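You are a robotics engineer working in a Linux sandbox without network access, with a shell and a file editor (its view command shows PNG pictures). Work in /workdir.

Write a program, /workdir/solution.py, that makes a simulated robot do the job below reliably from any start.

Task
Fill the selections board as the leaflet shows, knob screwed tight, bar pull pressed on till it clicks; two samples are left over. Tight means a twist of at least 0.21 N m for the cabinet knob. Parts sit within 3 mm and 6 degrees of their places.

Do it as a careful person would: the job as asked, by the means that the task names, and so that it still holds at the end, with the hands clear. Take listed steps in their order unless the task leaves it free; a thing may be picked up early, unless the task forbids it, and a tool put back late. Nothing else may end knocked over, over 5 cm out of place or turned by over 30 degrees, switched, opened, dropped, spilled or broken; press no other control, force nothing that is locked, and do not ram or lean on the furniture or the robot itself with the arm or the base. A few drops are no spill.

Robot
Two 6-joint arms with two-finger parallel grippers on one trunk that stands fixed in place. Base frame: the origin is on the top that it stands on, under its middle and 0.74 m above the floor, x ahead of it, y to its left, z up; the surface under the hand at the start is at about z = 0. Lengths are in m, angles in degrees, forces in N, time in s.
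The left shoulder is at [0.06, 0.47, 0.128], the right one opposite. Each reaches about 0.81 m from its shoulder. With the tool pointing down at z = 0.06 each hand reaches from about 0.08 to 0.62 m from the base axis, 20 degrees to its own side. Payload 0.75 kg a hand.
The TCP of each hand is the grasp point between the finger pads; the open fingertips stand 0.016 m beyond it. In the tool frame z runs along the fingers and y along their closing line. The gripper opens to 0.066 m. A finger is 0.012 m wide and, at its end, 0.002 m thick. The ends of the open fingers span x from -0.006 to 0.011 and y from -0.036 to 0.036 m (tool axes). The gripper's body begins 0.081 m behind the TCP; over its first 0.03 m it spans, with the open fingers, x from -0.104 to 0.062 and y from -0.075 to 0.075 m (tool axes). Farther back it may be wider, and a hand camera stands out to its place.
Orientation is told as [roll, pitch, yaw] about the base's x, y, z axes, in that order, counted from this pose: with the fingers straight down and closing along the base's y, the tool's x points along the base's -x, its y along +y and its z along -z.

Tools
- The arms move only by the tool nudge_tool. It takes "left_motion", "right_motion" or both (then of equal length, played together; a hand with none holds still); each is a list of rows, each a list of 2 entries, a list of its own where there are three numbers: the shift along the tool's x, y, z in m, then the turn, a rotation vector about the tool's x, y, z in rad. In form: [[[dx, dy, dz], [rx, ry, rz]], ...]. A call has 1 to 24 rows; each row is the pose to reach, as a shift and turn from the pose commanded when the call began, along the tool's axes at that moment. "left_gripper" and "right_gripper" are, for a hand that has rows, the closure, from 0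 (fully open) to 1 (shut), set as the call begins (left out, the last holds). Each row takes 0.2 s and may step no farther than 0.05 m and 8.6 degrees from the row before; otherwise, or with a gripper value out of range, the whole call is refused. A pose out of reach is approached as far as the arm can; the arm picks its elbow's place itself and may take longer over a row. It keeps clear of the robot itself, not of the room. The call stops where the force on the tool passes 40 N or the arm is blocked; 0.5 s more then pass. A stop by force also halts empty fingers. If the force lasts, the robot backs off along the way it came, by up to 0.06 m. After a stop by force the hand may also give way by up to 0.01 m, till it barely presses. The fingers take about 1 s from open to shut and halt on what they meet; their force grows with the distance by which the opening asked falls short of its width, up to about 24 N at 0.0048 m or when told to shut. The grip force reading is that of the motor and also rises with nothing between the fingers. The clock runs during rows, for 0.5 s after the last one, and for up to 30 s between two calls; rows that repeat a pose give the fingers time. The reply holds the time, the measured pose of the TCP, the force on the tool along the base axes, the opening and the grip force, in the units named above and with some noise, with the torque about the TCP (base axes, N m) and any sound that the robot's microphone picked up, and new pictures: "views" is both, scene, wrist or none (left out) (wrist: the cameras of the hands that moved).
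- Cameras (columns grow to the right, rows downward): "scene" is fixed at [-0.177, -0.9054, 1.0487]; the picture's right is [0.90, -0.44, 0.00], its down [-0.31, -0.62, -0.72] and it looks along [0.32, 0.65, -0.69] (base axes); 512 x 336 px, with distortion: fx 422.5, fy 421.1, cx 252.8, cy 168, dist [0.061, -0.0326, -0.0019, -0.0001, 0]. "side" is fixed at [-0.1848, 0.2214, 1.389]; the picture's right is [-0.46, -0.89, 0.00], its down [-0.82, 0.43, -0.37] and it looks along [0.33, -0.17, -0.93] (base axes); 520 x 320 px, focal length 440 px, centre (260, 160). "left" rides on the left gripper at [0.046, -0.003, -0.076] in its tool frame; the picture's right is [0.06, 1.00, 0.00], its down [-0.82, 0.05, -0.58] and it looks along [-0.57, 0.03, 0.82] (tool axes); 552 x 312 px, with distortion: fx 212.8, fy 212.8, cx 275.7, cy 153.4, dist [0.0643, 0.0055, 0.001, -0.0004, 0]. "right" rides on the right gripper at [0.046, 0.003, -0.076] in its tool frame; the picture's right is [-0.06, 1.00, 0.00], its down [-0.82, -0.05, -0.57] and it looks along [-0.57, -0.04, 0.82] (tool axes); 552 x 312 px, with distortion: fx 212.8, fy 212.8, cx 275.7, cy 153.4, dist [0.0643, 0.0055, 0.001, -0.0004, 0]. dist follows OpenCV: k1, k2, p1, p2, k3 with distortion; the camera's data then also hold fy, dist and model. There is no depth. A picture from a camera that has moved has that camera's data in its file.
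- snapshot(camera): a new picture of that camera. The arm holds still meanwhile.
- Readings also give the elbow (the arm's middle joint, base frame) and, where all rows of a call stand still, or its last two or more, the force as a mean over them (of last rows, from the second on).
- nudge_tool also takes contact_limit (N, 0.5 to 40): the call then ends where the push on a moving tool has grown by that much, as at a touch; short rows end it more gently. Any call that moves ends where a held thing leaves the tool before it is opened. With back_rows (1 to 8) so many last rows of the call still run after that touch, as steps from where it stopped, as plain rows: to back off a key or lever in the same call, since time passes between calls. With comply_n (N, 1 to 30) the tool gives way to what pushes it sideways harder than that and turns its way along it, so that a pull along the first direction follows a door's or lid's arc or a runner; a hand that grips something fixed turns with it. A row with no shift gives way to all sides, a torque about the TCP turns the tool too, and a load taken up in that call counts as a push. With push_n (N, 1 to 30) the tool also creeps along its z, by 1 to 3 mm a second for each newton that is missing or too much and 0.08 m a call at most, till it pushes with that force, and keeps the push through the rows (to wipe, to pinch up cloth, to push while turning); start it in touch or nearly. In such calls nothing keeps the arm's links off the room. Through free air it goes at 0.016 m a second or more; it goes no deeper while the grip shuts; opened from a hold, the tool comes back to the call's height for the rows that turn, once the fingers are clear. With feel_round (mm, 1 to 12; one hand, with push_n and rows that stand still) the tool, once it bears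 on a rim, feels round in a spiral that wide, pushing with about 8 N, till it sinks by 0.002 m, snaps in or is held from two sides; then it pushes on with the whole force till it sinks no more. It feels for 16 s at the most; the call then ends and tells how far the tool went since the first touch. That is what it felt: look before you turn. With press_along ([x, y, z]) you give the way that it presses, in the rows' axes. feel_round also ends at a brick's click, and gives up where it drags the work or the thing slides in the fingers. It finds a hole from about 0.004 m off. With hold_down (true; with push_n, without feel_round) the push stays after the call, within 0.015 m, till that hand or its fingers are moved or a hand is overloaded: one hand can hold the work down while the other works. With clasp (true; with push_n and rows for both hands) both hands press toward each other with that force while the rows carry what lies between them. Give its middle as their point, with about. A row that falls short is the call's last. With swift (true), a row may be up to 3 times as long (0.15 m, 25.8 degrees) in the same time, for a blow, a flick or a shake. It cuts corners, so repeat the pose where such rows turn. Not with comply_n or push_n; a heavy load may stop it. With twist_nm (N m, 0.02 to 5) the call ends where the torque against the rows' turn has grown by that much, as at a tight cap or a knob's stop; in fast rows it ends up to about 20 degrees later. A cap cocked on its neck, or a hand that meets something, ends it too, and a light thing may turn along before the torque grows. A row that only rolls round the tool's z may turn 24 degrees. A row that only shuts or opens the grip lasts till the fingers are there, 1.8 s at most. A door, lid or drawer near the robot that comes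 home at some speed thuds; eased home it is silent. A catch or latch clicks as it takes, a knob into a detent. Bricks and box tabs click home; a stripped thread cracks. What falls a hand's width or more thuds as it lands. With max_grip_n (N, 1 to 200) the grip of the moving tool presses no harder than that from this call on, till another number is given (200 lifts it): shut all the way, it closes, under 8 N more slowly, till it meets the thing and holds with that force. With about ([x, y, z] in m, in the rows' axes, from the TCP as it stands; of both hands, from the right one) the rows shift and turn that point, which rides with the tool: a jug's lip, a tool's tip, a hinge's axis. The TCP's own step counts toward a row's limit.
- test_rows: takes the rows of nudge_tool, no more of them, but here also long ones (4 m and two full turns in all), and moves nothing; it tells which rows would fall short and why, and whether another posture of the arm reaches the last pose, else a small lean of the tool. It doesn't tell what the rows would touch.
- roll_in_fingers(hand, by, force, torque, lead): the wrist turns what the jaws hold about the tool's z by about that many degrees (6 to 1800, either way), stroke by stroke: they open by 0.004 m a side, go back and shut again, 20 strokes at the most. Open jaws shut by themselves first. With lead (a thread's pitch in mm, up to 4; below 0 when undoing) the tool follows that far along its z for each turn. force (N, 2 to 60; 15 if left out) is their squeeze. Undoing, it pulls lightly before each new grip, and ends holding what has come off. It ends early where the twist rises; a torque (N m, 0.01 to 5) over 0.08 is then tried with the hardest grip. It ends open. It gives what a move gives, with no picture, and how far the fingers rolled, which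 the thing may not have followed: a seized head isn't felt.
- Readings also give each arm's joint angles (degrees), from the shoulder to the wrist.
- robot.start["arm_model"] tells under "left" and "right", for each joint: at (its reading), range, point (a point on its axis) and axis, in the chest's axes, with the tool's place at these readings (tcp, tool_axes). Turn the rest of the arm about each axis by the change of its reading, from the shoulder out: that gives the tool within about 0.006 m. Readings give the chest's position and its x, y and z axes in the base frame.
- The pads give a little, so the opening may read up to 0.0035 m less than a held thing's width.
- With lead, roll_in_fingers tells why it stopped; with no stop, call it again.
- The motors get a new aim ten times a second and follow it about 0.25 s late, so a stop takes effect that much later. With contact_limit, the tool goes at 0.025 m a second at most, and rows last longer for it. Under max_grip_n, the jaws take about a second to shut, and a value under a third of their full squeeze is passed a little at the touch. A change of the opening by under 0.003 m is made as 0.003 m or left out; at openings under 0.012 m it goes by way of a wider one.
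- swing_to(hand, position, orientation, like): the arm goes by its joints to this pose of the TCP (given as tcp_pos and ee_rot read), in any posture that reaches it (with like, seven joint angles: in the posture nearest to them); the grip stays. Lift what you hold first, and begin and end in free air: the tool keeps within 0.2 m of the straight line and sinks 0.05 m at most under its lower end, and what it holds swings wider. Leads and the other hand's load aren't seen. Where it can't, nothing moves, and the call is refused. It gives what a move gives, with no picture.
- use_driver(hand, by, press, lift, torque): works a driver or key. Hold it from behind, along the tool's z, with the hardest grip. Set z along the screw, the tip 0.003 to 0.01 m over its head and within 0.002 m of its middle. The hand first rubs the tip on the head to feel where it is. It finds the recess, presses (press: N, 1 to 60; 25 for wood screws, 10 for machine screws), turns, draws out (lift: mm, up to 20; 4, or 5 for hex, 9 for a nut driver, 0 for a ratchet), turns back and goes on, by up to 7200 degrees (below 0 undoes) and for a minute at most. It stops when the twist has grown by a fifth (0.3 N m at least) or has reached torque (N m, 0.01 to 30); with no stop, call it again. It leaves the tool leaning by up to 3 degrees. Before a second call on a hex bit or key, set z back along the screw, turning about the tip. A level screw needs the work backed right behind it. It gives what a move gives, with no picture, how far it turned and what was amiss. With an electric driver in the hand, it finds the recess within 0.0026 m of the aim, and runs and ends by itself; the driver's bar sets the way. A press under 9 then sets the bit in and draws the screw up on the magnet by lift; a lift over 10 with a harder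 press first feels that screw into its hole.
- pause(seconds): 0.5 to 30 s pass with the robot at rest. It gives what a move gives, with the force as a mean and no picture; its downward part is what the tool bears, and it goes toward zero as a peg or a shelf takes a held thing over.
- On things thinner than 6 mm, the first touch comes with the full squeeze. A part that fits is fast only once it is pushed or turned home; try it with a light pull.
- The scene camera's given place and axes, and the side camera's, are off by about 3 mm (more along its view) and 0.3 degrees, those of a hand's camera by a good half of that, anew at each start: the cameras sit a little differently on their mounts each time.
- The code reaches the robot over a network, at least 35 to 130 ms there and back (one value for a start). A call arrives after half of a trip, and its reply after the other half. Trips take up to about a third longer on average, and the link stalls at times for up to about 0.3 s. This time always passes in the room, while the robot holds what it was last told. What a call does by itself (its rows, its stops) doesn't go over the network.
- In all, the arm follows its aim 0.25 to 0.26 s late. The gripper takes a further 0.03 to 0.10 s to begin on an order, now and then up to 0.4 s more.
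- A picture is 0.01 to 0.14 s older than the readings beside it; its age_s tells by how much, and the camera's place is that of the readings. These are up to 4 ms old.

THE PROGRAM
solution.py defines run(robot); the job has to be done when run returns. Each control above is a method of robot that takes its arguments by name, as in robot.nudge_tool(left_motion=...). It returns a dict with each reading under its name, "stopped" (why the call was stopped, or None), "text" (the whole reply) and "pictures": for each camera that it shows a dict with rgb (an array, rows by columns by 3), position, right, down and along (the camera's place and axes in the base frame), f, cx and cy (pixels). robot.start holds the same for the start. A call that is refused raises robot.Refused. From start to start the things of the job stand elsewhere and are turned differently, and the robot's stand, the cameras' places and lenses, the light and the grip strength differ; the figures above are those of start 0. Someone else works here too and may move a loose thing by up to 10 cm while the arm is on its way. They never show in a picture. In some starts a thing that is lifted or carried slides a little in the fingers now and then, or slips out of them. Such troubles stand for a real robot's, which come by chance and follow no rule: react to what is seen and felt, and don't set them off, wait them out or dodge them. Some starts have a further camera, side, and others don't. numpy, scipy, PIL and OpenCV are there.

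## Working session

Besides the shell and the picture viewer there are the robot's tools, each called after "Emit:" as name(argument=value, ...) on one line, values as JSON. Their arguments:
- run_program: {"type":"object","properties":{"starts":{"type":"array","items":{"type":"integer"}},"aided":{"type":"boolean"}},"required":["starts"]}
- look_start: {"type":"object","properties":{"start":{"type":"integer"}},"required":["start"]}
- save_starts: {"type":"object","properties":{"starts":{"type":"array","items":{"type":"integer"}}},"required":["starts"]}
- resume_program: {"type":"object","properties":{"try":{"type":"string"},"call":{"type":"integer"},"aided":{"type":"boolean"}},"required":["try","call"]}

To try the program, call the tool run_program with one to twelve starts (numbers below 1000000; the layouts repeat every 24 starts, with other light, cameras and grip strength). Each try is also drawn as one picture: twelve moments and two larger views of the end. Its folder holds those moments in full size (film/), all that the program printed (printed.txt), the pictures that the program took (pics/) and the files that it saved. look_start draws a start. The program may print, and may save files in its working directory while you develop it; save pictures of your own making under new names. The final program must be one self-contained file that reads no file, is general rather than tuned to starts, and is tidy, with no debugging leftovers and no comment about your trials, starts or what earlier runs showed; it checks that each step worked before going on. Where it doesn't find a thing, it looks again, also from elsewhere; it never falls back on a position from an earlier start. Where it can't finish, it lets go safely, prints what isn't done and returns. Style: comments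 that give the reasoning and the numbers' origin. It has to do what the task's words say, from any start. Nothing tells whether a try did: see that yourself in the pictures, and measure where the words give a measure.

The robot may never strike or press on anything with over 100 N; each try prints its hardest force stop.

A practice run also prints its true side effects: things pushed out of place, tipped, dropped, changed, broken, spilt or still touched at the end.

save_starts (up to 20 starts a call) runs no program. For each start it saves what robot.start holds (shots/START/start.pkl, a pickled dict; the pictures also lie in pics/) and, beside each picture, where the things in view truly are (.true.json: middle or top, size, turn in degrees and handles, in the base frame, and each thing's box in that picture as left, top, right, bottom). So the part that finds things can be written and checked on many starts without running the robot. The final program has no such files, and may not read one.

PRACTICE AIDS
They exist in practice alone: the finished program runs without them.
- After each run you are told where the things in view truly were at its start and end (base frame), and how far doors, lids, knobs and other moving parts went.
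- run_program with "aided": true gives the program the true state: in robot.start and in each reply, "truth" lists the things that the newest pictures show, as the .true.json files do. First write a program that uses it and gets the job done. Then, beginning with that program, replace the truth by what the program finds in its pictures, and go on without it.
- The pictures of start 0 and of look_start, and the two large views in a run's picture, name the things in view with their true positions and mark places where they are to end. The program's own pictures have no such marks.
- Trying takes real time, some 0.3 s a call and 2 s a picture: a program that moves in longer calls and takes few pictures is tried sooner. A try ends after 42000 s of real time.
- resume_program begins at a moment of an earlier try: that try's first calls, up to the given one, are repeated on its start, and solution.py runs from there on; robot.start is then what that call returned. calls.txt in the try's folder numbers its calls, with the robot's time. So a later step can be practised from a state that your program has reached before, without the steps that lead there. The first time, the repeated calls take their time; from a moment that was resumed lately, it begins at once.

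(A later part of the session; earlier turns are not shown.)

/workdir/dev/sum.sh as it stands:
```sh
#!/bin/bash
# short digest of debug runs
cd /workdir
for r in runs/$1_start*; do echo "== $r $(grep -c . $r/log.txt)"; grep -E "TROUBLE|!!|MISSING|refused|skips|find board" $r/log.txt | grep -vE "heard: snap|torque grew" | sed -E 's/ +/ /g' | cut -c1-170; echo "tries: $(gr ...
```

```bash
cd /workdir && dev/sum.sh 027; grep -n "teal" runs/027_start26/log.txt | cut -c1-220 | head -30; tail -40 runs/027_start26/moves.txt | cut -c1-420
```

```text
== runs/027_start24 660
311 !! nudge_tool ['stopped in row 1 (right hand): the held thing left the tool; the commanded pose is now the measured one']
311 TROUBLE the orange has slipped out of the fingers 
319 find board [ 0.8 0.1 0.3 0. 0. -0. ] 0.903010033444816
tries: oak1 waln1 marb1 gran1 teal1 oran5 gree1 blue1 yell1 back1 knob1 pull1  takes: 14
twist n 20 0.41 0.39]
== runs/027_start25 633
798 !! nudge_tool ["right hand out of reach, approached as far as the arm can: row 1 (row 1: the arm can't take that pose from this posture; short by 0.0 m and 3.0 degree
tries: oak1 waln1 marb1 gran1 teal2 oran2 gree1 blue2 yell2 back1 knob1 pull1  takes: 14
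twist n 40 -0.05 -0.06
twist n 14 0.4 0.42]
== runs/027_start26 200
232 !! nudge_tool ['stopped in row 6 (left hand): the held thing left the tool; the commanded pose is now the measured one']
232 TROUBLE the granite has slipped out of the fingers 
240 find board [ 0.7 -0.8 0.5 0. -0. -0. ] 0.9661538461538461
345 refused teal 5 7 1
364 !! nudge_tool ['heard: thud']
375 !! nudge_tool ["left hand out of reach, approached as far as the arm can: row 4 (row 4: the arm would meet the robot's body; short by 0.007 m and 1.0 degrees)"]
375 TROUBLE the left arm was stopped: it fell short 
378 !! nudge_tool ["left hand out of reach, approached as far as the arm can: row 2 (row 2: the arm would meet the robot's body; short by 0.006 m and 0.0 degrees)"]
378 TROUBLE the left arm was stopped: it fell short 
381 !! nudge_tool ["left hand out of reach, approached as far as the arm can: row 2 (row 2: the arm would meet the robot's body; short by 0.007 m and 0.0 degrees)"]
381 TROUBLE the left arm was stopped: it fell short 
383 !! swing_to ['the left forearm leant on something, up to 6 N']
384 !! nudge_tool ["left hand out of reach, approached as far as the arm can: row 2 (row 2: the arm would meet the robot's body; short by 0.011 m and 0.0 degrees)"]
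384 TROUBLE the left arm was stopped: it fell short 
387 !! nudge_tool ["left hand out of reach, approached as far as the arm can: row 2 (row 2: the arm would meet the robot's body; short by 0.006 m and 0.0 degrees)"]
387 TROUBLE the left arm was stopped: it fell short 
390 !! nudge_tool ["left hand out of reach, approached as far as the arm can: row 2 (row 2: the arm would meet the robot's body; short by 0.007 m and 0.0 degrees)"]
390 TROUBLE the left arm was stopped: it fell short 
393 !! nudge_tool ["left hand out of reach, approached as far as the arm can: row 2 (row 2: the arm would meet the robot's body; short by 0.008 m and 0.0 degrees)"]
tries: oak1 waln1 marb1 gran1  takes: 6
== runs/027_start29 584
tries: oak1 waln1 marb1 gran1 teal1 oran1 gree1 blue1 yell1 back1 knob1 pull1  takes: 14
twist n 18 0.36 0.34]
== runs/027_start35 535
107 !! nudge_tool ["left hand out of reach, approached as far as the arm can: row 15 (row 15: the arm would meet the robot's body; short by 0.006 m and 0.0 degrees)"]
107 TROUBLE the left arm was stopped: it fell short 
115 find board [ 0.2 0. -0.1 0. 0. -0. ] 0.9775862068965517
180 refused oak 0 0 0
183 refused oak 0 0 1
186 refused oak 0 1 0
189 refused oak 0 1 1
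tries: oak1 waln1 marb1 gran1 teal1 oran1 gree1 blue1 yell1 back1 knob1 pull1  takes: 13
twist n 22 0.33 0.39]
== runs/027_start38 626
tries: oak1 waln1 marb4 gran1 teal1 oran1 gree1 blue1 yell1 back1 knob1 pull1  takes: 13
twist n 23 0.35 0.36]
3:95 survey [162.3  20.9   6.8] oak:[213. 422.   2.]2.0 walnut:[ 39. 243.   1.]1.9 ash:[ 56. 311.  -1.]1.6 marble:[-76. 407.   1.]1.8 granite:[-86. 283.   3.]1.8 teal:[-196. -236.   -0.]1.5 orange:[  11. -252.    1.]1.8 
135:299 survey [162.4  20.5   6.6] ash:[ 55. 311.   1.]1.6 granite:[ 5.  4. 18.]1.7 teal:[-196. -236.   -1.]1.5 orange:[  12. -252.    0.]1.8 green:[-175. -338.    1.]1.9 blue:[  74. -373.    1.]2.0 yellow:[ 269. -335.  
174:345 refused teal 5 7 1
175:347 plan teal right 4.7 lean -10 -10 open [60. 60.] False [ 77.   6. 125.   3.  60.  -3. 112.  39.  70.  -7.  76. -70.]
177:352 loose teal [ 0.7  0.1  0.2  0.  -0.  -0.9] 1.78
180:355 loose teal [-0.1 -0.4  0.7 -0.   0.  -0.5] 1.76
181:355 take teal right [ 1.2  0.1 -0.  -0.2  0.3  0.5] 3
184:363 put teal [-0.3 -0.2 -3.3 -0.1 -0.1  0.1]
186:370 plan teal left 1.0 lean 0 0 open [60. 60.] True [112.  35.  77.  -1.  64. -65.  61.   7. 119.  -1.  49. -86.]
343 523.7 nudge l 18 {} [0.3531, 0.4175, 0.2389] [9.9, -1.9, 2.3] 0.0633 []
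345 test_rows ["right hand would fall short: row 21, 22, 23, 24 (row 21: the arm would meet the robot's body; short by 0.054 m and 9.0 degrees; another posture of the arm reaches the last pose)"]
348 525.2 nudge r 2 {'right_gripper': 0.091} [0.3319, -0.4099, 0.2461] [3.0, 1.4, 2.0] 0.06 []
350 529.1 nudge r 16 {} [0.1123, -0.1967, 0.0685] [-0.2, 1.2, 4.7] 0.06 []
351 532.9 nudge r 16 {} [0.1138, -0.1956, 0.0471] [1.3, 1.6, 4.6] 0.06 []
353 536.9 nudge r 16 {} [0.1115, -0.199, 0.0397] [1.2, 1.3, 4.2] 0.06 []
354 540.7 nudge r 16 {} [0.1123, -0.1976, 0.025] [0.8, 2.4, 4.2] 0.06 []
356 542.5 nudge r 3 {'max_grip_n': 200, 'right_gripper': 1.0} [0.1118, -0.1984, 0.0241] [2.0, 2.9, 7.0] 0.0409 []
357 544.0 nudge r 5 {} [0.109, -0.2038, 0.0607] [-0.6, 0.1, -8.4] 0.0409 []
359 549.4 nudge r 23 {} [-0.1109, -0.0045, 0.0603] [5.5, -13.0, -1.3] 0.0409 []
360 550.2 nudge r 1 {} [-0.1112, -0.0032, 0.0579] [1.9, -5.8, 1.7] 0.0409 []
361 553.8 nudge r 15 {} [-0.1107, -0.0028, 0.0282] [-1.5, 2.0, 4.3] 0.0409 []
362 557.8 nudge r 17 {} [-0.1134, -0.0026, 0.0308] [-1.1, 2.4, 3.4] 0.0409 []
363 561.6 nudge r 16 {} [-0.1135, -0.0027, 0.0156] [-0.5, 0.8, 3.8] 0.0409 []
364 562.8 nudge r 2 {'right_gripper': 0.091} [-0.1133, -0.0028, 0.0146] [-0.9, 3.8, 3.1] 0.06 ['heard: thud']
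365 564.4 nudge r 5 {} [-0.1183, -0.0061, 0.0411] [0.2, 0.6, -4.4] 0.06 []
367 570.0 nudge r 23 {} [0.1854, -0.248, 0.1551] [2.9, 5.2, 1.6] 0.06 []
368 574.2 nudge r 18 {} [0.3301, -0.4101, 0.2451] [-6.7, -0.4, -6.1] 0.06 []
371 575.4 nudge l 2 {'left_gripper': 0.091} [0.3503, 0.4189, 0.2397] [-1.0, 1.3, -2.7] 0.0603 []
373 580.8 nudge l 23 {} [-0.1101, 0.1756, 0.174] [4.1, 7.2, -2.2] 0.0603 []
374 583.2 nudge l 9 {} [-0.1298, 0.0023, 0.0548] [4.0, 9.4, 1.5] 0.0603 []
375 584.6 nudge l 16 {} [-0.1165, -0.0039, 0.0714] [-0.8, -1.1, -5.2] 0.0603 ["left hand out of reach, approached as far as the arm can: row 4 (row 4: the arm would meet the robot's body; short by 0.007 m and 1.0 degrees)"]
376 585.8 nudge l 2 {'left_gripper': 0.0} [-0.116, -0.0042, 0.0718] [-1.6, -5.3, -3.8] 0.066 []
377 586.6 swing l 0 {'hand': 'left', 'position': [-0.11650000000000015, -0.003899999999999939, 0.09140000000000016], 'orientation': [1.4000000000000148, 1.5999999999999768, -177.7], 'like': [111.22314811305985, 32.00983153406002, 0.0, 69.49086138839998, -2.0718866858345053, 77.86138201105004, -66.0719625625114]} [-0.1161, 0.0003, 0.0763] [2.9, 6.7, -4.5] 0.066 []
378 587.6 nudge l 4 {} [-0.118, 0.0005, 0.0841] [3.1, 6.7, -5.9] 0.066 ["left hand out of reach, approached as far as the arm can: row 2 (row 2: the arm would meet the robot's body; short by 0.006 m and 0.0 degrees)"]
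379 588.6 nudge l 2 {'left_gripper': 0.0} [-0.1183, 0.0003, 0.0846] [2.2, 6.8, -4.6] 0.066 []
380 589.4 swing l 0 {'hand': 'left', 'position': [-0.11799999999999988, 0.0005000000000000215, 0.10410000000000032], 'orientation': [-0.30000000000001953, 2.5999999999999908, -177.99999999999997], 'like': [111.6579398147183, 32.22254234860872, 0.0, 66.67615257604587, -2.2807522594989686, 82.42611284106529, -66.0084570607317]} [-0.1189, 0.005, 0.0922] [4.7, 10.2, -4.2] 0.066 []
381 590.4 nudge l 4 {} [-0.121, 0.0051, 0.0986] [2.8, 9.0, -4.9] 0.066 ["left hand out of reach, approached as far as the arm can: row 2 (row 2: the arm would meet the robot's body; short by 0.007 m and 0.0 degrees)"]
382 591.4 nudge l 2 {'left_gripper': 0.0} [-0.1211, 0.005, 0.0988] [2.9, 9.2, -4.8] 0.066 []
383 592.3 swing l 0 {'hand': 'left', 'position': [-0.12100000000000001, 0.005099999999999994, 0.11860000000000005], 'orientation': [-1.99999999999999, 3.2999999999999856, -178.7], 'like': [112.16001164011102, 32.52197138061954, 0.0, 63.418677065077134, -2.230846782595401, 87.21196823686529, -66.31252110503382]} [-0.1225, 0.0089, 0.1084] [4.3, 13.2, -4.4] 0.066 ['the left forearm leant on something, up to 6 N']
384 593.3 nudge l 3 {} [-0.1241, 0.0097, 0.1148] [4.6, 10.7, -4.5] 0.066 ["left hand out of reach, approached as far as the arm can: row 2 (row 2: the arm would meet the robot's body; short by 0.011 m and 0.0 degrees)"]
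385 594.3 nudge l 2 {'left_gripper': 0.0} [-0.1242, 0.0096, 0.115] [3.3, 10.0, -4.5] 0.066 []
386 595.1 swing l 0 {'hand': 'left', 'position': [-0.12410000000000017, 0.00970000000000012, 0.13479999999999984], 'orientation': [-3.500000000000037, 4.000000000000031, -179.3], 'like': [112.70984559769822, 32.86432707100552, 0.0, 59.80823771754668, -2.2733852431212056, 92.1300333522014, -66.45711960461885]} [-0.1259, 0.0136, 0.126] [5.6, 15.5, -3.7] 0.066 []
387 596.1 nudge l 4 {} [-0.1283, 0.0146, 0.1332] [4.9, 15.2, -5.6] 0.066 ["left hand out of reach, approached as far as the arm can: row 2 (row 2: the arm would meet the robot's body; short by 0.006 m and 0.0 degrees)"]
388 597.1 nudge l 2 {'left_gripper': 0.0} [-0.1284, 0.0145, 0.1334] [4.3, 13.4, -5.0] 0.066 []
389 598.0 swing l 0 {'hand': 'left', 'position': [-0.12829999999999991, 0.014599999999999794, 0.15319999999999995], 'orientation': [-4.8999999999999755, 4.499999999999988, -179.99999999999994], 'like': [113.34053524719717, 33.36515713199929, 0.0, 55.52828687873703, -2.1921477400475085, 97.38638812314062, -66.62941191145688]} [-0.1307, 0.0182, 0.1439] [6.4, 16.8, -5.3] 0.066 []
390 599.0 nudge l 4 {} [-0.1331, 0.019, 0.1521] [6.5, 17.9, -6.3] 0.066 ["left hand out of reach, approached as far as the arm can: row 2 (row 2: the arm would meet the robot's body; short by 0.007 m and 0.0 degrees)"]
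391 600.0 nudge l 2 {'left_gripper': 0.0} [-0.1331, 0.0189, 0.1522] [4.8, 16.0, -6.0] 0.066 []
392 600.8 swing l 0 {'hand': 'left', 'position': [-0.13310000000000013, 0.018999999999999666, 0.17210000000000025], 'orientation': [-6.199999999999971, 4.899999999999988, 179.4], 'like': [113.99172822945584, 34.35672215176244, 0.0, 50.30898828162133, -2.061821869639192, 102.9644373459349, -66.67134621239]} [-0.1353, 0.0221, 0.1636] [6.7, 16.1, -5.9] 0.066 []
393 601.8 nudge l 4 {} [-0.1369, 0.0228, 0.169] [6.2, 17.2, -7.7] 0.066 ["left hand out of reach, approached as far as the arm can: row 2 (row 2: the arm would meet the robot's body; short by 0.008 m and 0.0 degrees)"]
```

View /workdir/runs/027_start26/film.png

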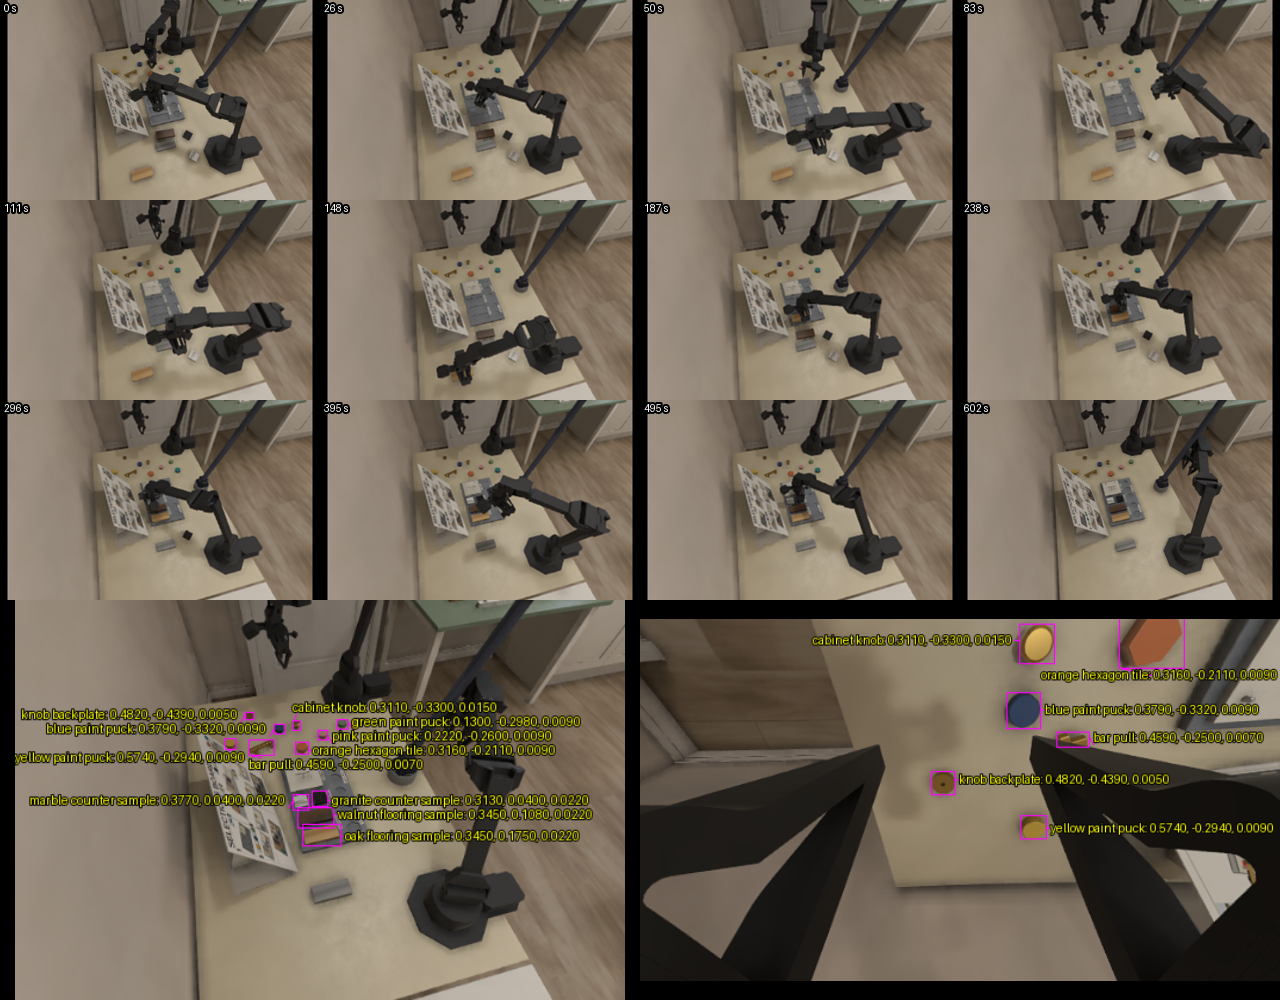

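```bash
cd /workdir; sed -n 3,22p runs/027_start35/log.txt | cut -c1-200; grep -nE "^(10[0-9]|11[0-2]) " runs/027_start35/moves.txt | cut -c1-250; grep -E "^(18[0-9]|19[0-9]) " runs/027_start35/moves.txt | cut -c1-250;  grep -E "plan oak" runs/027_start35/log.txt
```

```text
95 survey [201.1  80.5   5.7] oak:[-82. 423.  -1.]1.8 walnut:[ 94. 238.   0.]1.9 ash:[ 55. 310.  -0.]1.7 marble:[-234.  310.    1.]1.8 granite:[-118.  239.    1.]1.7 teal:[ 149. -388.    0.]1.8 orange
100 plan oak left 1.2 lean 0 0 open [64. 64.] True [ 26. -21. 153.  -3.  45.  99.  53.  22.  95.  -2.  60.  51.]
104    lead [ 1.6 -1.9  2.  -0.5 -0.6  0.1] [-0.12  0.44  0.16 -0.24  0.16 -0.12]
105 loose oak [-0.6 -1.3 -0.1  0.  -0.  -0.1] 1.68
106    lead [-0.5 -0.4  0.5 -0.   0.1 -0.1] [-0.17  0.5   0.19 -0.3   0.03 -0.06]
107 !! nudge_tool ["left hand out of reach, approached as far as the arm can: row 15 (row 15: the arm would meet the robot's body; short by 0.006 m and 0.0 degrees)"]
107 TROUBLE the left arm was stopped: it fell short 
115 find board [ 0.2  0.  -0.1  0.   0.  -0. ] 0.9775862068965517
174 survey [201.1  79.9   5.7] oak:[-82. 423.   0.]1.8 walnut:[ 95. 239.  -1.]1.9 ash:[ 55. 310.  -0.]1.6 marble:[-234.  310.    1.]1.9 granite:[-118.  239.    0.]1.6 teal:[ 149. -388.   -0.]1.7 orang
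180 refused oak 0 0 0
183 refused oak 0 0 1
186 refused oak 0 1 0
189 refused oak 0 1 1
191 plan oak left 1.6 lean 10 10 open [64. 64.] True [ 38. -19. 151. -15.  49. 119.  57.  19. 100. -13.  52.  61.]
195    lead [-1.8  2.4 -0.9  0.7  0.5  0.1] [-0.09  0.08 -0.07  0.09 -0.39 -0.25]
196 loose oak [-0.4 -0.1 -1.   0.  -0.  -0.1] 1.9
197    lead [ 0.4 -0.7  0.3 -0.3  0.   0.2] [ 0.01  0.08  0.01 -0.08 -0.36 -0.15]
198    lead [ 0.6 -0.5 -0.1  0.  -0.1 -0.3] [-0.05  0.04  0.03  0.   -0.29 -0.12]
199 loose oak [ 0.2  0.4 -0.2 -0.   0.  -0. ] 1.78
199 take oak left [-0.7  0.5  0.3 -0.2  0.1 -0.3] 3
45:101 149.0 nudge l 2 {'left_gripper': 0.03} [0.3474, 0.4256, 0.2512] [1.5, 0.4, 0.0] 0.066 []
46:103 152.8 nudge l 14 {} [0.2209, 0.3936, 0.0697] [1.0, 0.4, 4.8] 0.066 []
47:104 156.6 nudge l 16 {} [0.222, 0.393, 0.0482] [0.3, 0.2, 5.2] 0.066 []
48:106 161.0 nudge l 17 {} [0.2194, 0.3931, 0.0425] [0.1, -0.7, 4.8] 0.066 []
49:107 164.7 nudge l 16 {} [0.2202, 0.3929, 0.0329] [-0.3, 0.1, 5.2] 0.066 ["left hand out of reach, approached as far as the arm can: row 15 (row 15: the arm would meet the robot's body; short by 0.006 m and 0.0 degrees)"]
50:108 165.9 nudge l 2 {'left_gripper': 0.0} [0.22, 0.393, 0.0328] [0.2, 0.9, 5.7] 0.066 []
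51:109 166.8 swing l 0 {'hand': 'left', 'position': [0.2201999999999999, 0.39289999999999997, 0.052900000000000016], 'orientation': [-2.5000000000000036, -1.0999999999999952, 70.90000000000002], 'like': [27.324732115066727, -25.675773672871017, 0.0, 
52:110 168.1 nudge l 3 {} [0.2165, 0.3955, 0.0775] [1.4, -0.5, -7.2] 0.066 []
53:112 171.8 nudge l 14 {} [0.3459, 0.4242, 0.2472] [-6.0, 1.0, -5.4] 0.066 []
180 test_rows ["left hand would fall short: row 17 (row 17: the arm would meet the robot's body; short by 0.013 m and 0.0 degrees; no clear posture reaches the last pose from here; it does with the tool turned by [-7.0, 13.0, 0.0] degrees about the b
181 test_rows ["left hand would fall short: row 20 (row 20: the arm would meet the robot's body; short by 0.022 m and 0.0 degrees; no clear posture reaches the last pose from here; it does with the tool turned by [5.0, 14.0, 0.0] degrees about the ba
182 test_rows ["left hand would fall short: row 22 (row 22: the arm would meet the robot's body; short by 0.022 m and 0.0 degrees; no clear posture reaches the last pose from here; it does with the tool turned by [5.0, 14.0, 0.0] degrees about the ba
183 test_rows ["left hand would fall short: row 22 (row 22: the arm would meet the robot's body; short by 0.022 m and 0.0 degrees; no clear posture reaches the last pose from here; it does with the tool turned by [5.0, 14.0, 0.0] degrees about the ba
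184 test_rows ["left hand would fall short: row 16 (row 16: the arm would meet the robot's body; short by 0.017 m and 0.0 degrees; no clear posture reaches the last pose from here; it does with the tool turned by [-7.0, 13.0, -2.0] degrees about the 
185 test_rows ["left hand would fall short: row 17 (row 17: the arm would meet the robot's body; short by 0.018 m and 0.0 degrees; no clear posture reaches the last pose from here; it does with the tool turned by [-7.0, 13.0, -2.0] degrees about the 
186 test_rows ["left hand would fall short: row 18 (row 18: the arm would meet the robot's body; short by 0.018 m and 0.0 degrees; no clear posture reaches the last pose from here; it does with the tool turned by [-7.0, 13.0, -2.0] degrees about the 
187 test_rows ["left hand would fall short: row 20 (row 20: the arm would meet the robot's body; short by 0.018 m and 0.0 degrees; no clear posture reaches the last pose from here; it does with the tool turned by [5.0, 14.0, 3.0] degrees about the ba
188 test_rows ["left hand would fall short: row 22 (row 22: the arm would meet the robot's body; short by 0.017 m and 0.0 degrees; no clear posture reaches the last pose from here; it does with the tool turned by [5.0, 14.0, 3.0] degrees about the ba
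189 test_rows ["left hand would fall short: row 22 (row 22: the arm would meet the robot's body; short by 0.017 m and 0.0 degrees; no clear posture reaches the last pose from here; it does with the tool turned by [5.0, 14.0, 3.0] degrees about the ba
192 265.1 nudge l 2 {'left_gripper': 0.03} [0.3481, 0.425, 0.2481] [1.6, -0.1, 0.1] 0.066 []
194 269.0 nudge l 15 {} [0.2186, 0.3899, 0.0696] [2.0, -1.1, 3.2] 0.066 []
195 272.9 nudge l 16 {} [0.218, 0.3912, 0.0475] [0.8, 0.4, 4.9] 0.066 []
197 277.2 nudge l 17 {} [0.2197, 0.3878, 0.0438] [0.0, -0.1, 4.4] 0.066 []
198 281.0 nudge l 16 {} [0.2197, 0.3876, 0.0281] [1.1, -0.6, 5.3] 0.066 []
100 plan oak left 1.2 lean 0 0 open [64. 64.] True [ 26. -21. 153.  -3.  45.  99.  53.  22.  95.  -2.  60.  51.]
191 plan oak left 1.6 lean 10 10 open [64. 64.] True [ 38. -19. 151. -15.  49. 119.  57.  19. 100. -13.  52.  61.]
```

```bash
cd /workdir && grep -A3 -E "twists|stroke" runs/027_start25/log.txt | grep -E "twists|stroke|^ " | cut -c1-260 | tail -32; grep -E "^(79[0-9]|80[0-3]) " runs/027_start25/moves.txt | cut -c1-330
```

```text
593  stroke None 0.008 0.0287 [ 3.3  5.5 -0.5] 
594  stroke None -0.028 0.0284 [ 2.4  0.5 -0.2] 
595  stroke None 0.013 0.0284 [2.2 1.5 2.6] 
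610  stroke None 0.039 0.0307 [-0.2 -0.2  1.8] 
611  stroke None -0.02 0.0304 [1.2 1.3 5. ] 
612  stroke None -0.01 0.0304 [1.2 1.2 3.7] 
625  stroke None 0.019 0.031 [ 0.3 -0.2  1. ] 
626  stroke None -0.007 0.0307 [ 1.  -0.3  1.3] 
627  stroke None 0.053 0.0304 [-2.  -4.4  0.7] 
639  stroke None 0.119 0.031 [-2.6 -1.6  3.7] 
640  stroke None 0.009 0.0307 [2.  1.2 3.6] 
641  stroke None 0.029 0.0307 [1.8 1.8 3.8] 
655  stroke None 0.05 0.031 [-0.1  0.1 -0.9] 
656  stroke None 0.141 0.031 [1.2 0.5 4. ] 
728  twists 0.06 [ 0.   -0.06 -0.05 -0.01  0.   -0.03 -0.02  0.02 -0.04 -0.02 -0.07  0.02 -0.03 -0.03 -0.01 -0.01 -0.01 -0.04 -0.02 -0.02  0.    0.01 -0.01  0.04 -0.01 -0.03 -0.02  0.    0.   -0.02 -0.04 -0.05 -0.05 -0.04 -0.05 -0.05 -0.02 -0.05 -0.06
 -0.03 -0.02 -0.08 -0.08 -0.01 -0.06 -0.02 -0.06 -0.08 -0.05 -0.07 -0.08 -0.01 -0.05 -0.07 -0.03 -0.07 -0.04 -0.04  0.02 -0.03 -0.07]
738  stroke None 0.01 0.0307 [2.5 0.7 3.4] 
739  stroke None 0.009 0.0307 [1.3 1.7 4.8] 
740  stroke None -0.001 0.0307 [2.1 1.9 0.5] 
753  stroke None -0.011 0.0304 [1.5 1.4 5.2] 
754  stroke None 0.042 0.0304 [-3.1 -4.5  1.3] 
755  stroke None 0.019 0.0304 [0.7 2.5 5.8] 
770  stroke stopped in row 16 (right hand): the torque grew by the amount asked; the commanded pose is now the measured one -0.169 0.0304 [-0.5 -1.2  0.6] 
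797  twists 0.06 [0.   0.04 0.15 0.21 0.19 0.14 0.21 0.21 0.25 0.25 0.39 0.3  0.4  0.42]
790 1500.3 nudge r 1 {} [0.2951, -0.1567, 0.0645] [-3.8, -6.0, 1.4] 0.0304 []
791 1501.1 nudge r 1 {} [0.2951, -0.1567, 0.0645] [2.3, 0.1, 6.3] 0.0304 []
792 1502.0 nudge r 1 {} [0.2951, -0.1567, 0.0645] [-3.2, -5.7, 1.2] 0.0304 []
793 1502.8 nudge r 1 {} [0.2951, -0.1567, 0.0645] [2.4, 1.2, 6.3] 0.0304 []
794 1503.7 nudge r 1 {} [0.2951, -0.1567, 0.0645] [-3.3, -4.4, 1.1] 0.0304 []
795 1504.5 nudge r 1 {} [0.2951, -0.1567, 0.0645] [2.8, 0.1, 3.6] 0.0304 []
796 1505.4 nudge r 1 {} [0.2951, -0.1567, 0.0644] [2.3, 3.2, 7.7] 0.0304 []
797 1506.3 nudge r 1 {} [0.2951, -0.1567, 0.0644] [-0.2, -1.0, 4.1] 0.0304 []
798 1507.8 nudge r 2 {'right_gripper': 0.242} [0.2953, -0.1568, 0.0645] [-0.6, 0.0, 0.6] 0.0502 ["right hand out of reach, approached as far as the arm can: row 1 (row 1: the arm can't take that pose from this posture; short by 0.0 m and 3.0 degrees)"]
799 1509.5 nudge r 5 {} [0.2921, -0.1604, 0.097] [1.0, 1.0, -6.1] 0.0502 []
800 1510.5 swing r 0 {'hand': 'right', 'position': [0.29532150264938434, -0.15678844800189537, 0.12944779929433842], 'orientation': [0.0902180393999266, -0.5108052323666012, -175.36727483773788], 'like': [52.917942411891666, 8.992102014964823, 0.0, 97.63332622893145, 0.33457616539003476, 73.7820848948244, -131.80977187308267]} [
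803 1513.0 nudge r 7 {} [0.3616, -0.1562, 0.1384] [-7.2, -8.5, -1.7] 0.0502 []
```

```bash
cd /workdir && awk '$1>=305 && $1<=470' runs/027_start24/log.txt | grep -E "plan|take|put|landed|pushed|kin|rise|seated|survey" | cut -c1-200; echo; awk '$1>=195 && $1<=260' runs/027_start38/log.txt | grep -E "plan|take|put|landed|pushed|kin|rise|seated|held" | cut -c1-200
```

```text
306 take orange right [-0.7 -0.6  0.9 -0.1  0.   1.1] 6
378 survey [207.3  -1.5   2.5] ash:[ 55. 310.   2.]1.6 orange:[-117. -424.   -0.]1.7 green:[  -4. -413.    1.]2.0 blue:[-154.  -97.    2.]2.0 yellow:[-209. -272.    1.]1.6 pink:[ -83. -300.    1.]1.9 
380 plan orange right 1.9 lean -10 -10 open [60. 60.] True [  14.  -19.  153.    0.   56.    1.   74.   39.   65.   -8.   67. -134.]
388 take orange right [ 1.   0.3  0.7 -0.3  0.2  1.3] 3
405 landed [ 1.3  1.5  4.5  0.4 -0.2 -0.2] [ 2.3  5.2 13.7] 7.8
409 pushed orange [ 1.4  1.8  4.4  0.5 -0.3 -0.3] [ 4.  11.6 18.1] 
410   kin [ 0.5  0.7  2.9 -1.2  2.  -0. ] seen [ 0.5  0.8  3.  -1.2  2.1 -0. ] 0.9
410   rise 3.7 1.1
419 landed [-0.5  1.   4.8  0.6 -0.2 -0.2] [ 1.9  6.3 16.4] 8.8
423 pushed orange [-0.5  1.8  4.5  0.3 -0.1 -0.2] [-1.1 -2.8 17.2] 
424   kin [-2.8  0.3  2.2 -3.7  6.6 -0.6] seen [-2.6  0.2  2.2 -3.7  6.8 -0.6] 0.91
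424   rise 5.1 2.2
436 landed [ 0.2  0.3  0.7  0.3 -0.1 -0.1] [1.4 4.6 9.6] 4.1
441 pushed orange [ 0.7  1.6  0.9  0.  -0.4  0.3] [ -4.6 -14.8  12.2] 
442   kin [ 0.8  2.   1.2 -0.2  0.   0.8] seen [ 0.6  2.1  1.  -0.2  0.   0.8] 0.91
442   rise 1.2 2.0
463 landed [ 1.1  0.5  4.1  0.5 -0.3 -0.2] [ 2.5  6.9 14. ] 3.9
463 pushed orange [ 1.1  0.5  4.1  0.5 -0.3 -0.2] [ 2.5  6.9 14. ] 
464   kin [0.9 0.5 3.6 0.2 0.3 0.1] seen [0.9 0.4 3.6 0.1 0.4 0.1] 0.9
464   rise 3.5 0.9

197   held [-0.3  0.4 -1.4  0.1 -2.3 -0.2] [0.89 0.9 ] [0.81 0.97]
198 landed [-0.9 -2.5 -0.1 -0.1 -0.  -0.3] [ 1.8 -2.4  4.2] 3.4
205 pushed marble [-0.9 -1.3 -3.1  0.1 -0.2 -0.1] [ 1.4 -2.5 13.5] 
206   held [ 0.9  0.5 -0.9  0.   5.9 -0.2] [0.82 0.85] [0.79 0.97]
206   kin [-0.3 -2.  -3.3 -8.2 -0.2 -0.1] seen [-0.2 -2.2 -3.  -8.2 -0.2 -0.1] 0.93
206   rise -0.1 1.5
220   held [ 1.1  0.5 -1.   0.1  5.9 -0.4] [0.88 0.88] [0.91 0.93]
222   held [ 1.2  0.5 -1.1  0.1  6.2 -0.4] [0.9 0.9] [0.86 0.86]
224   held [ 1.2  0.5 -1.2  0.   6.2 -0.4] [0.89 0.89] [0.86 0.86]
226   held [ 1.2  0.5 -1.1  0.1  6.1 -0.4] [0.9 0.9] [0.86 0.86]
227 landed [-0.  -0.6 -1.1 -0.2 -0.2  0.1] [ 2.9 -3.6  5.2] 2.8
232 pushed marble [-0.3 -0.7 -1.3 -0.3 -0.1  0.1] [ 3.3 -5.  11.7] 
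233   held [ 0.9  0.5 -0.8  0.   5.5 -0.5] [0.86 0.86] [0.96 0.96]
233   kin [ 0.2 -0.1 -1.5  0.3  0.   0.1] seen [ 0.5 -0.1 -1.3  0.3 -0.1  0.1] 0.95
233   rise -1.5 0.6
243   held [ 1.1  0.5 -1.   0.1  6.  -0.5] [0.86 0.86] [0.97 0.97]
245   held [ 1.1  0.5 -0.9  0.1  5.9 -0.4] [0.89 0.89] [0.97 0.97]
247   held [ 1.1  0.5 -0.9  0.1  5.9 -0.4] [0.88 0.88] [0.97 0.97]
248 landed [-1.3 -2.1 -0.4 -0.1 -0.1 -0.1] [ 1.4 -1.7  5.3] 1.9
251 pushed marble [-0.9 -1.6 -2.6 -0.3 -0.1 -0.3] [ 5.1 -7.2 10.7] 
252   held [ 1.9  0.5 -1.   0.1  9.6 -0.4] [0.85 0.85] [0.97 0.91]
252   kin [-0.2 -2.2 -2.4 -4.1 -0.1 -0.4] seen [-0.2 -2.2 -2.2 -4.1 -0.1 -0.4] 0.9
252   rise -0.9 1.9
```

```bash
cd /workdir && awk '$1>=392 && $1<=500' runs/027_start24/log.txt | grep -E "hover|landed|pushed|rise|seated" | cut -c1-200; awk '$1>=403 && $1<=425' runs/027_start24/moves.txt | cut -c1-150;  python3 dev/show.py 027_start24 404 410 424 442
```

```text
398  hover [ 0.5 -0.9 -1.4  1.2 -1.9  0.1]
400  hover [ 0.4  0.5 -1.5 -0.8  1.6 -0.3]
402  hover [ 0.5  0.5  0.1  2.3 -4.5  0.6]
404  hover [ 1.1  0.2  1.5  1.  -1.5  0.3]
405 landed [ 1.3  1.5  4.5  0.4 -0.2 -0.2] [ 2.3  5.2 13.7] 7.8
409 pushed orange [ 1.4  1.8  4.4  0.5 -0.3 -0.3] [ 4.  11.6 18.1] 
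410   rise 3.7 1.1
412  hover [ 0.4  0.1 -1.  -2.2  4.3 -1.2]
414  hover [ 0.5  0.4  1.   3.  -5.2  0.7]
416  hover [ 1.2 -0.1  1.3  0.7 -1.3 -0. ]
418  hover [ 1.1  0.5  1.7  0.6 -1.1  0.3]
419 landed [-0.5  1.   4.8  0.6 -0.2 -0.2] [ 1.9  6.3 16.4] 8.8
423 pushed orange [-0.5  1.8  4.5  0.3 -0.1 -0.2] [-1.1 -2.8 17.2] 
424   rise 5.1 2.2
429  hover [-0.2 -0.5 -1.8 -1.   1.8 -0.3]
431  hover [-0.9  0.4 -1.5  0.9 -1.8 -0.2]
433  hover [-0.2  0.6  0.5  0.5 -0.6 -0.4]
435  hover [-0.1  0.   0.2 -1.1  2.   0.3]
436 landed [ 0.2  0.3  0.7  0.3 -0.1 -0.1] [1.4 4.6 9.6] 4.1
441 pushed orange [ 0.7  1.6  0.9  0.  -0.4  0.3] [ -4.6 -14.8  12.2] 
442   rise 1.2 2.0
456  hover [-0.8  0.2  0.5  1.3 -1.8 -0.3]
458  hover [-0.7 -1.1  0.1 -0.6  0.9  0.5]
460  hover [ 1.1  0.6  1.   0.6 -1.3 -0.1]
462  hover [ 1.3  0.7  1.2  2.7 -4.2  0.2]
463 landed [ 1.1  0.5  4.1  0.5 -0.3 -0.2] [ 2.5  6.9 14. ] 3.9
463 pushed orange [ 1.1  0.5  4.1  0.5 -0.3 -0.2] [ 2.5  6.9 14. ] 
464   rise 3.5 0.9
466  hover [-0.4 -1.8  8.1 -3.   5.  -0.1]
468  hover [ 1.5  2.4  7.8  0.8 -0.6  0.2]
470  hover [-0.4  1.7  6.3  0.3  0.5 -0.6]
472  hover [ 1.1  3.   7.9  1.  -0.5  0.4]
473 landed [-1.   1.8  6.4  0.9 -0.5  0.3] [-0.2  1.3 21.4] 21.5
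481 pushed orange [ -3.8  -1.8 -12.6  -0.8   0.7   0.5] [-3.3 -0.7 18.3] 
482   rise -5.5 0.3
488 seated orange [ 0.2 -0.2 -0.   0.4 -1.2 -0.2] 1.33 rise 0.5 
403 641.1 nudge r 17 {} [0.2363, 0.0533, 0.0585] [1.3, 4.7, 7.8] 0.0409 []
405 645.4 nudge r 17 {} [0.2373, 0.0553, 0.0588] [2.3, 5.2, 13.7] 0.0409 []
406 646.5 nudge r 2 {} [0.2373, 0.0553, 0.0587] [2.4, 8.6, 15.5] 0.0409 []
407 647.7 nudge r 2 {} [0.2373, 0.0555, 0.0587] [-2.7, -8.4, 11.3] 0.0409 []
408 648.7 nudge r 2 {} [0.2374, 0.0557, 0.0588] [-2.9, -9.8, 10.9] 0.0409 []
409 649.7 nudge r 2 {} [0.2373, 0.0555, 0.0587] [4.0, 11.6, 18.1] 0.0409 []
411 654.2 nudge r 18 {} [0.237, 0.0542, 0.0582] [3.2, 9.6, 9.7] 0.0409 []
413 658.8 nudge r 18 {} [0.2333, 0.0526, 0.0584] [1.0, 2.0, 4.3] 0.0409 []
415 663.1 nudge r 17 {} [0.2365, 0.0531, 0.0584] [2.1, 6.1, 10.1] 0.0409 []
417 667.4 nudge r 17 {} [0.2369, 0.0542, 0.0586] [2.7, 5.3, 8.8] 0.0409 []
419 671.8 nudge r 17 {} [0.2359, 0.0548, 0.0589] [1.9, 6.3, 16.4] 0.0409 []
420 672.8 nudge r 2 {} [0.2359, 0.055, 0.0589] [-1.4, -3.1, 15.5] 0.0409 []
421 673.8 nudge r 2 {} [0.236, 0.0552, 0.0589] [-2.1, -4.7, 15.1] 0.0409 []
422 674.8 nudge r 2 {} [0.2359, 0.0556, 0.0587] [-4.2, -10.1, 15.5] 0.0409 []
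423 675.8 nudge r 2 {} [0.236, 0.0558, 0.0587] [-1.1, -2.8, 17.2] 0.0409 []
425 677.3 nudge r 3 {} [0.2361, 0.0558, 0.0587] [1.8, 6.3, 15.7] 0.0409 []
```

View /workdir/tmp/a.png

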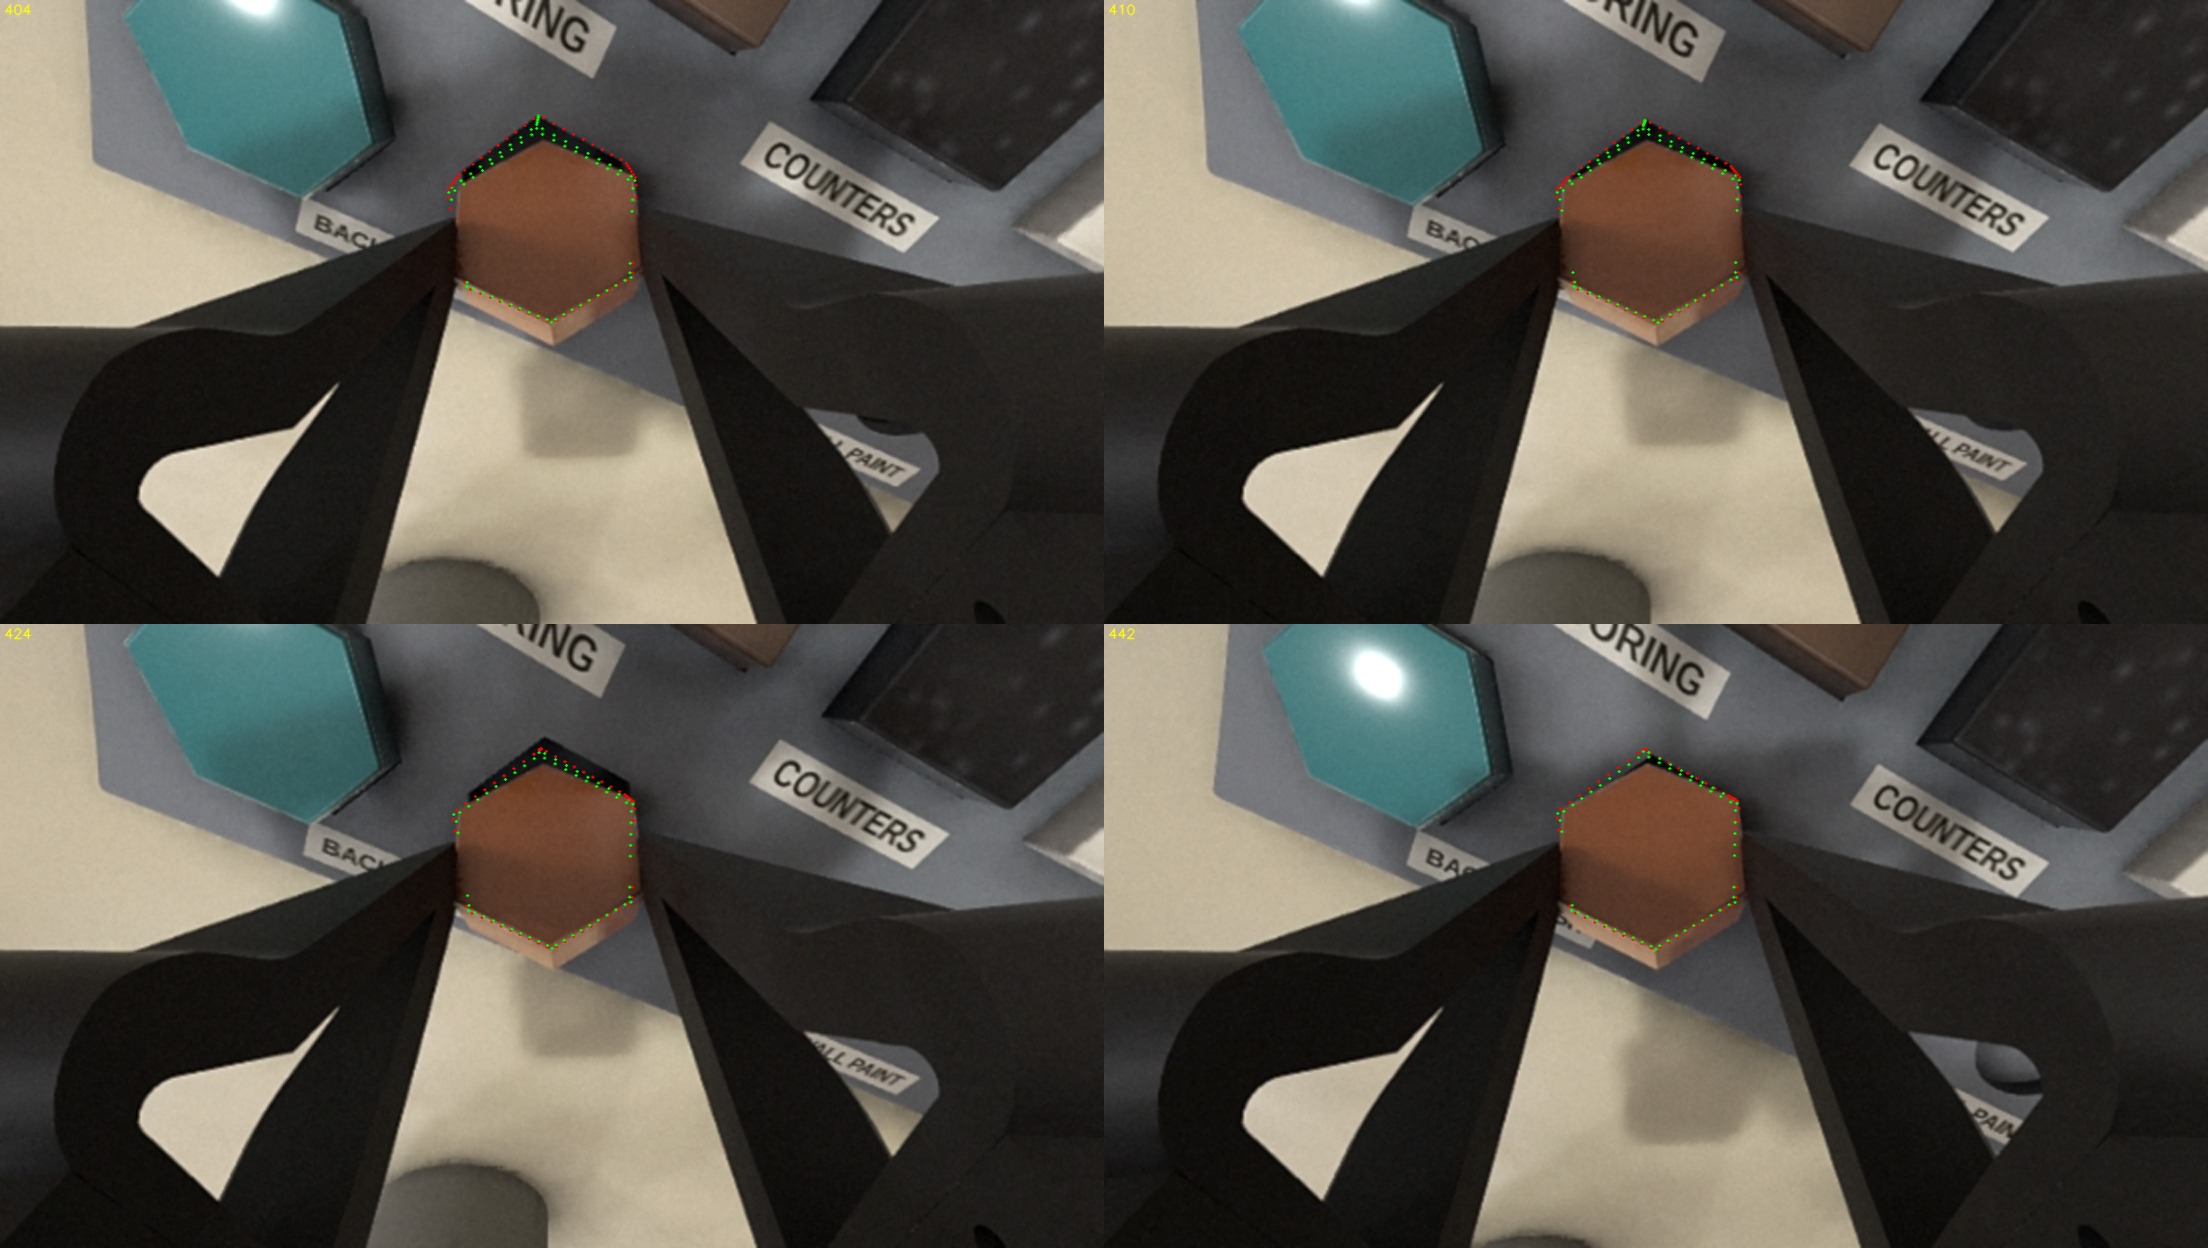

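```bash
cd /workdir && awk '$1>=380 && $1<=482' runs/027_start24/log.txt | grep -E "take|held|loose" | cut -c1-200; python3 dev/show.py 027_start24 388 391 395 398 464 482
```

```text
385 loose orange [ 0.6  0.5 -0.5  0.  -0.   1.5] 1.84
388 loose orange [-0.3  0.   0.6 -0.  -0.  -1.4] 1.84
388 take orange right [ 1.   0.3  0.7 -0.3  0.2  1.3] 3
391   held [-5.  -0.3  6.3  0.  -2.2  0.2] [0.47 0.74] [0.27 0.56]
395   held [-3.8 -0.4  5.2  0.1 -2.   0.5] [0.68 0.7 ] [0.61 0.6 ]
398   held [-4.9 -0.2  6.7 -0.1  0.4  0.3] [0.57 0.67] [0.71 0.53]
400   held [-5.4 -0.1 10.2  0.  -1.5  0.5] [0.6  0.72] [0.51 0.71]
402   held [-3.9 -0.1  9.4 -0.1  3.6 -0. ] [0.61 0.67] [0.61 0.65]
404   held [-2.6 -0.4  8.1  0.1  5.3 -0.1] [0.6  0.62] [0.69 0.65]
410   held [-4.1  0.2  9.5 -0.1  2.5 -0.4] [0.64 0.67] [0.57 0.63]
412   held [-5.4 -0.1 10.   0.  -2.4  0.5] [0.71 0.7 ] [0.69 0.75]
414   held [-3.6 -0.   8.8 -0.1  3.8  0. ] [0.61 0.67] [0.6  0.59]
416   held [-2.7 -0.6  8.1  0.2  5.2 -0.1] [0.61 0.61] [0.71 0.67]
418   held [-2.3 -0.4  7.9  0.1  6.4 -0.2] [0.57 0.61] [0.64 0.65]
424   held [-5.5 -0.2 10.3 -0.  -1.3  0.1] [0.56 0.6 ] [0.5  0.36]
429   held [-5.8 -0.3  9.9  0.  -3.3  0.2] [0.71 0.71] [0.69 0.67]
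431   held [-5.  -0.1  9.5 -0.1 -1.   0.4] [0.7 0.7] [0.45 0.44]
433   held [-4.9  0.1  9.5 -0.2 -0.2  0.9] [0.72 0.74] [0.7  0.56]
435   held [-5.9  0.2 10.1 -0.  -2.5  0.8] [0.74 0.74] [0.7  0.69]
442   held [-5.8 -0.2  9.9  0.  -2.9  0.3] [0.65 0.67] [0.47 0.55]
456   held [-5.2 -0.2  9.7 -0.  -0.8  0.6] [0.59 0.62] [0.35 0.47]
458   held [-5.7 -0.  10.1 -0.1 -1.8  0.3] [0.59 0.64] [0.38 0.45]
460   held [-4.2 -0.4  8.6 -0.1 -0.5  0.3] [0.67 0.67] [0.65 0.64]
462   held [-3.1 -0.5  8.   0.1  4.6  0.1] [0.6  0.63] [0.67 0.69]
464   held [-3.5 -0.5  8.7  0.2  3.9 -0.2] [0.58 0.61] [0.67 0.65]
466   held [-4.7  0.1  1.   0.  -2.1 -0.1] [0.55 0.64] [0.45 0.42]
468   held [-4.1  0.1  0.3  0.1 -1.7 -0.2] [0.66 0.66] [0.55 0.53]
470   held [-5.2  0.4  1.5 -0.  -2.6  0.4] [0.67 0.7 ] [0.55 0.48]
472   held [-5.6  0.1  4.8  0.  -2.4 -0.1] [0.66 0.7 ] [0.44 0.43]
482   held [-0.   0.4 -1.1  0.  -1.5  0.1] [0.56 0.96] [0.48 0.9 ]
```

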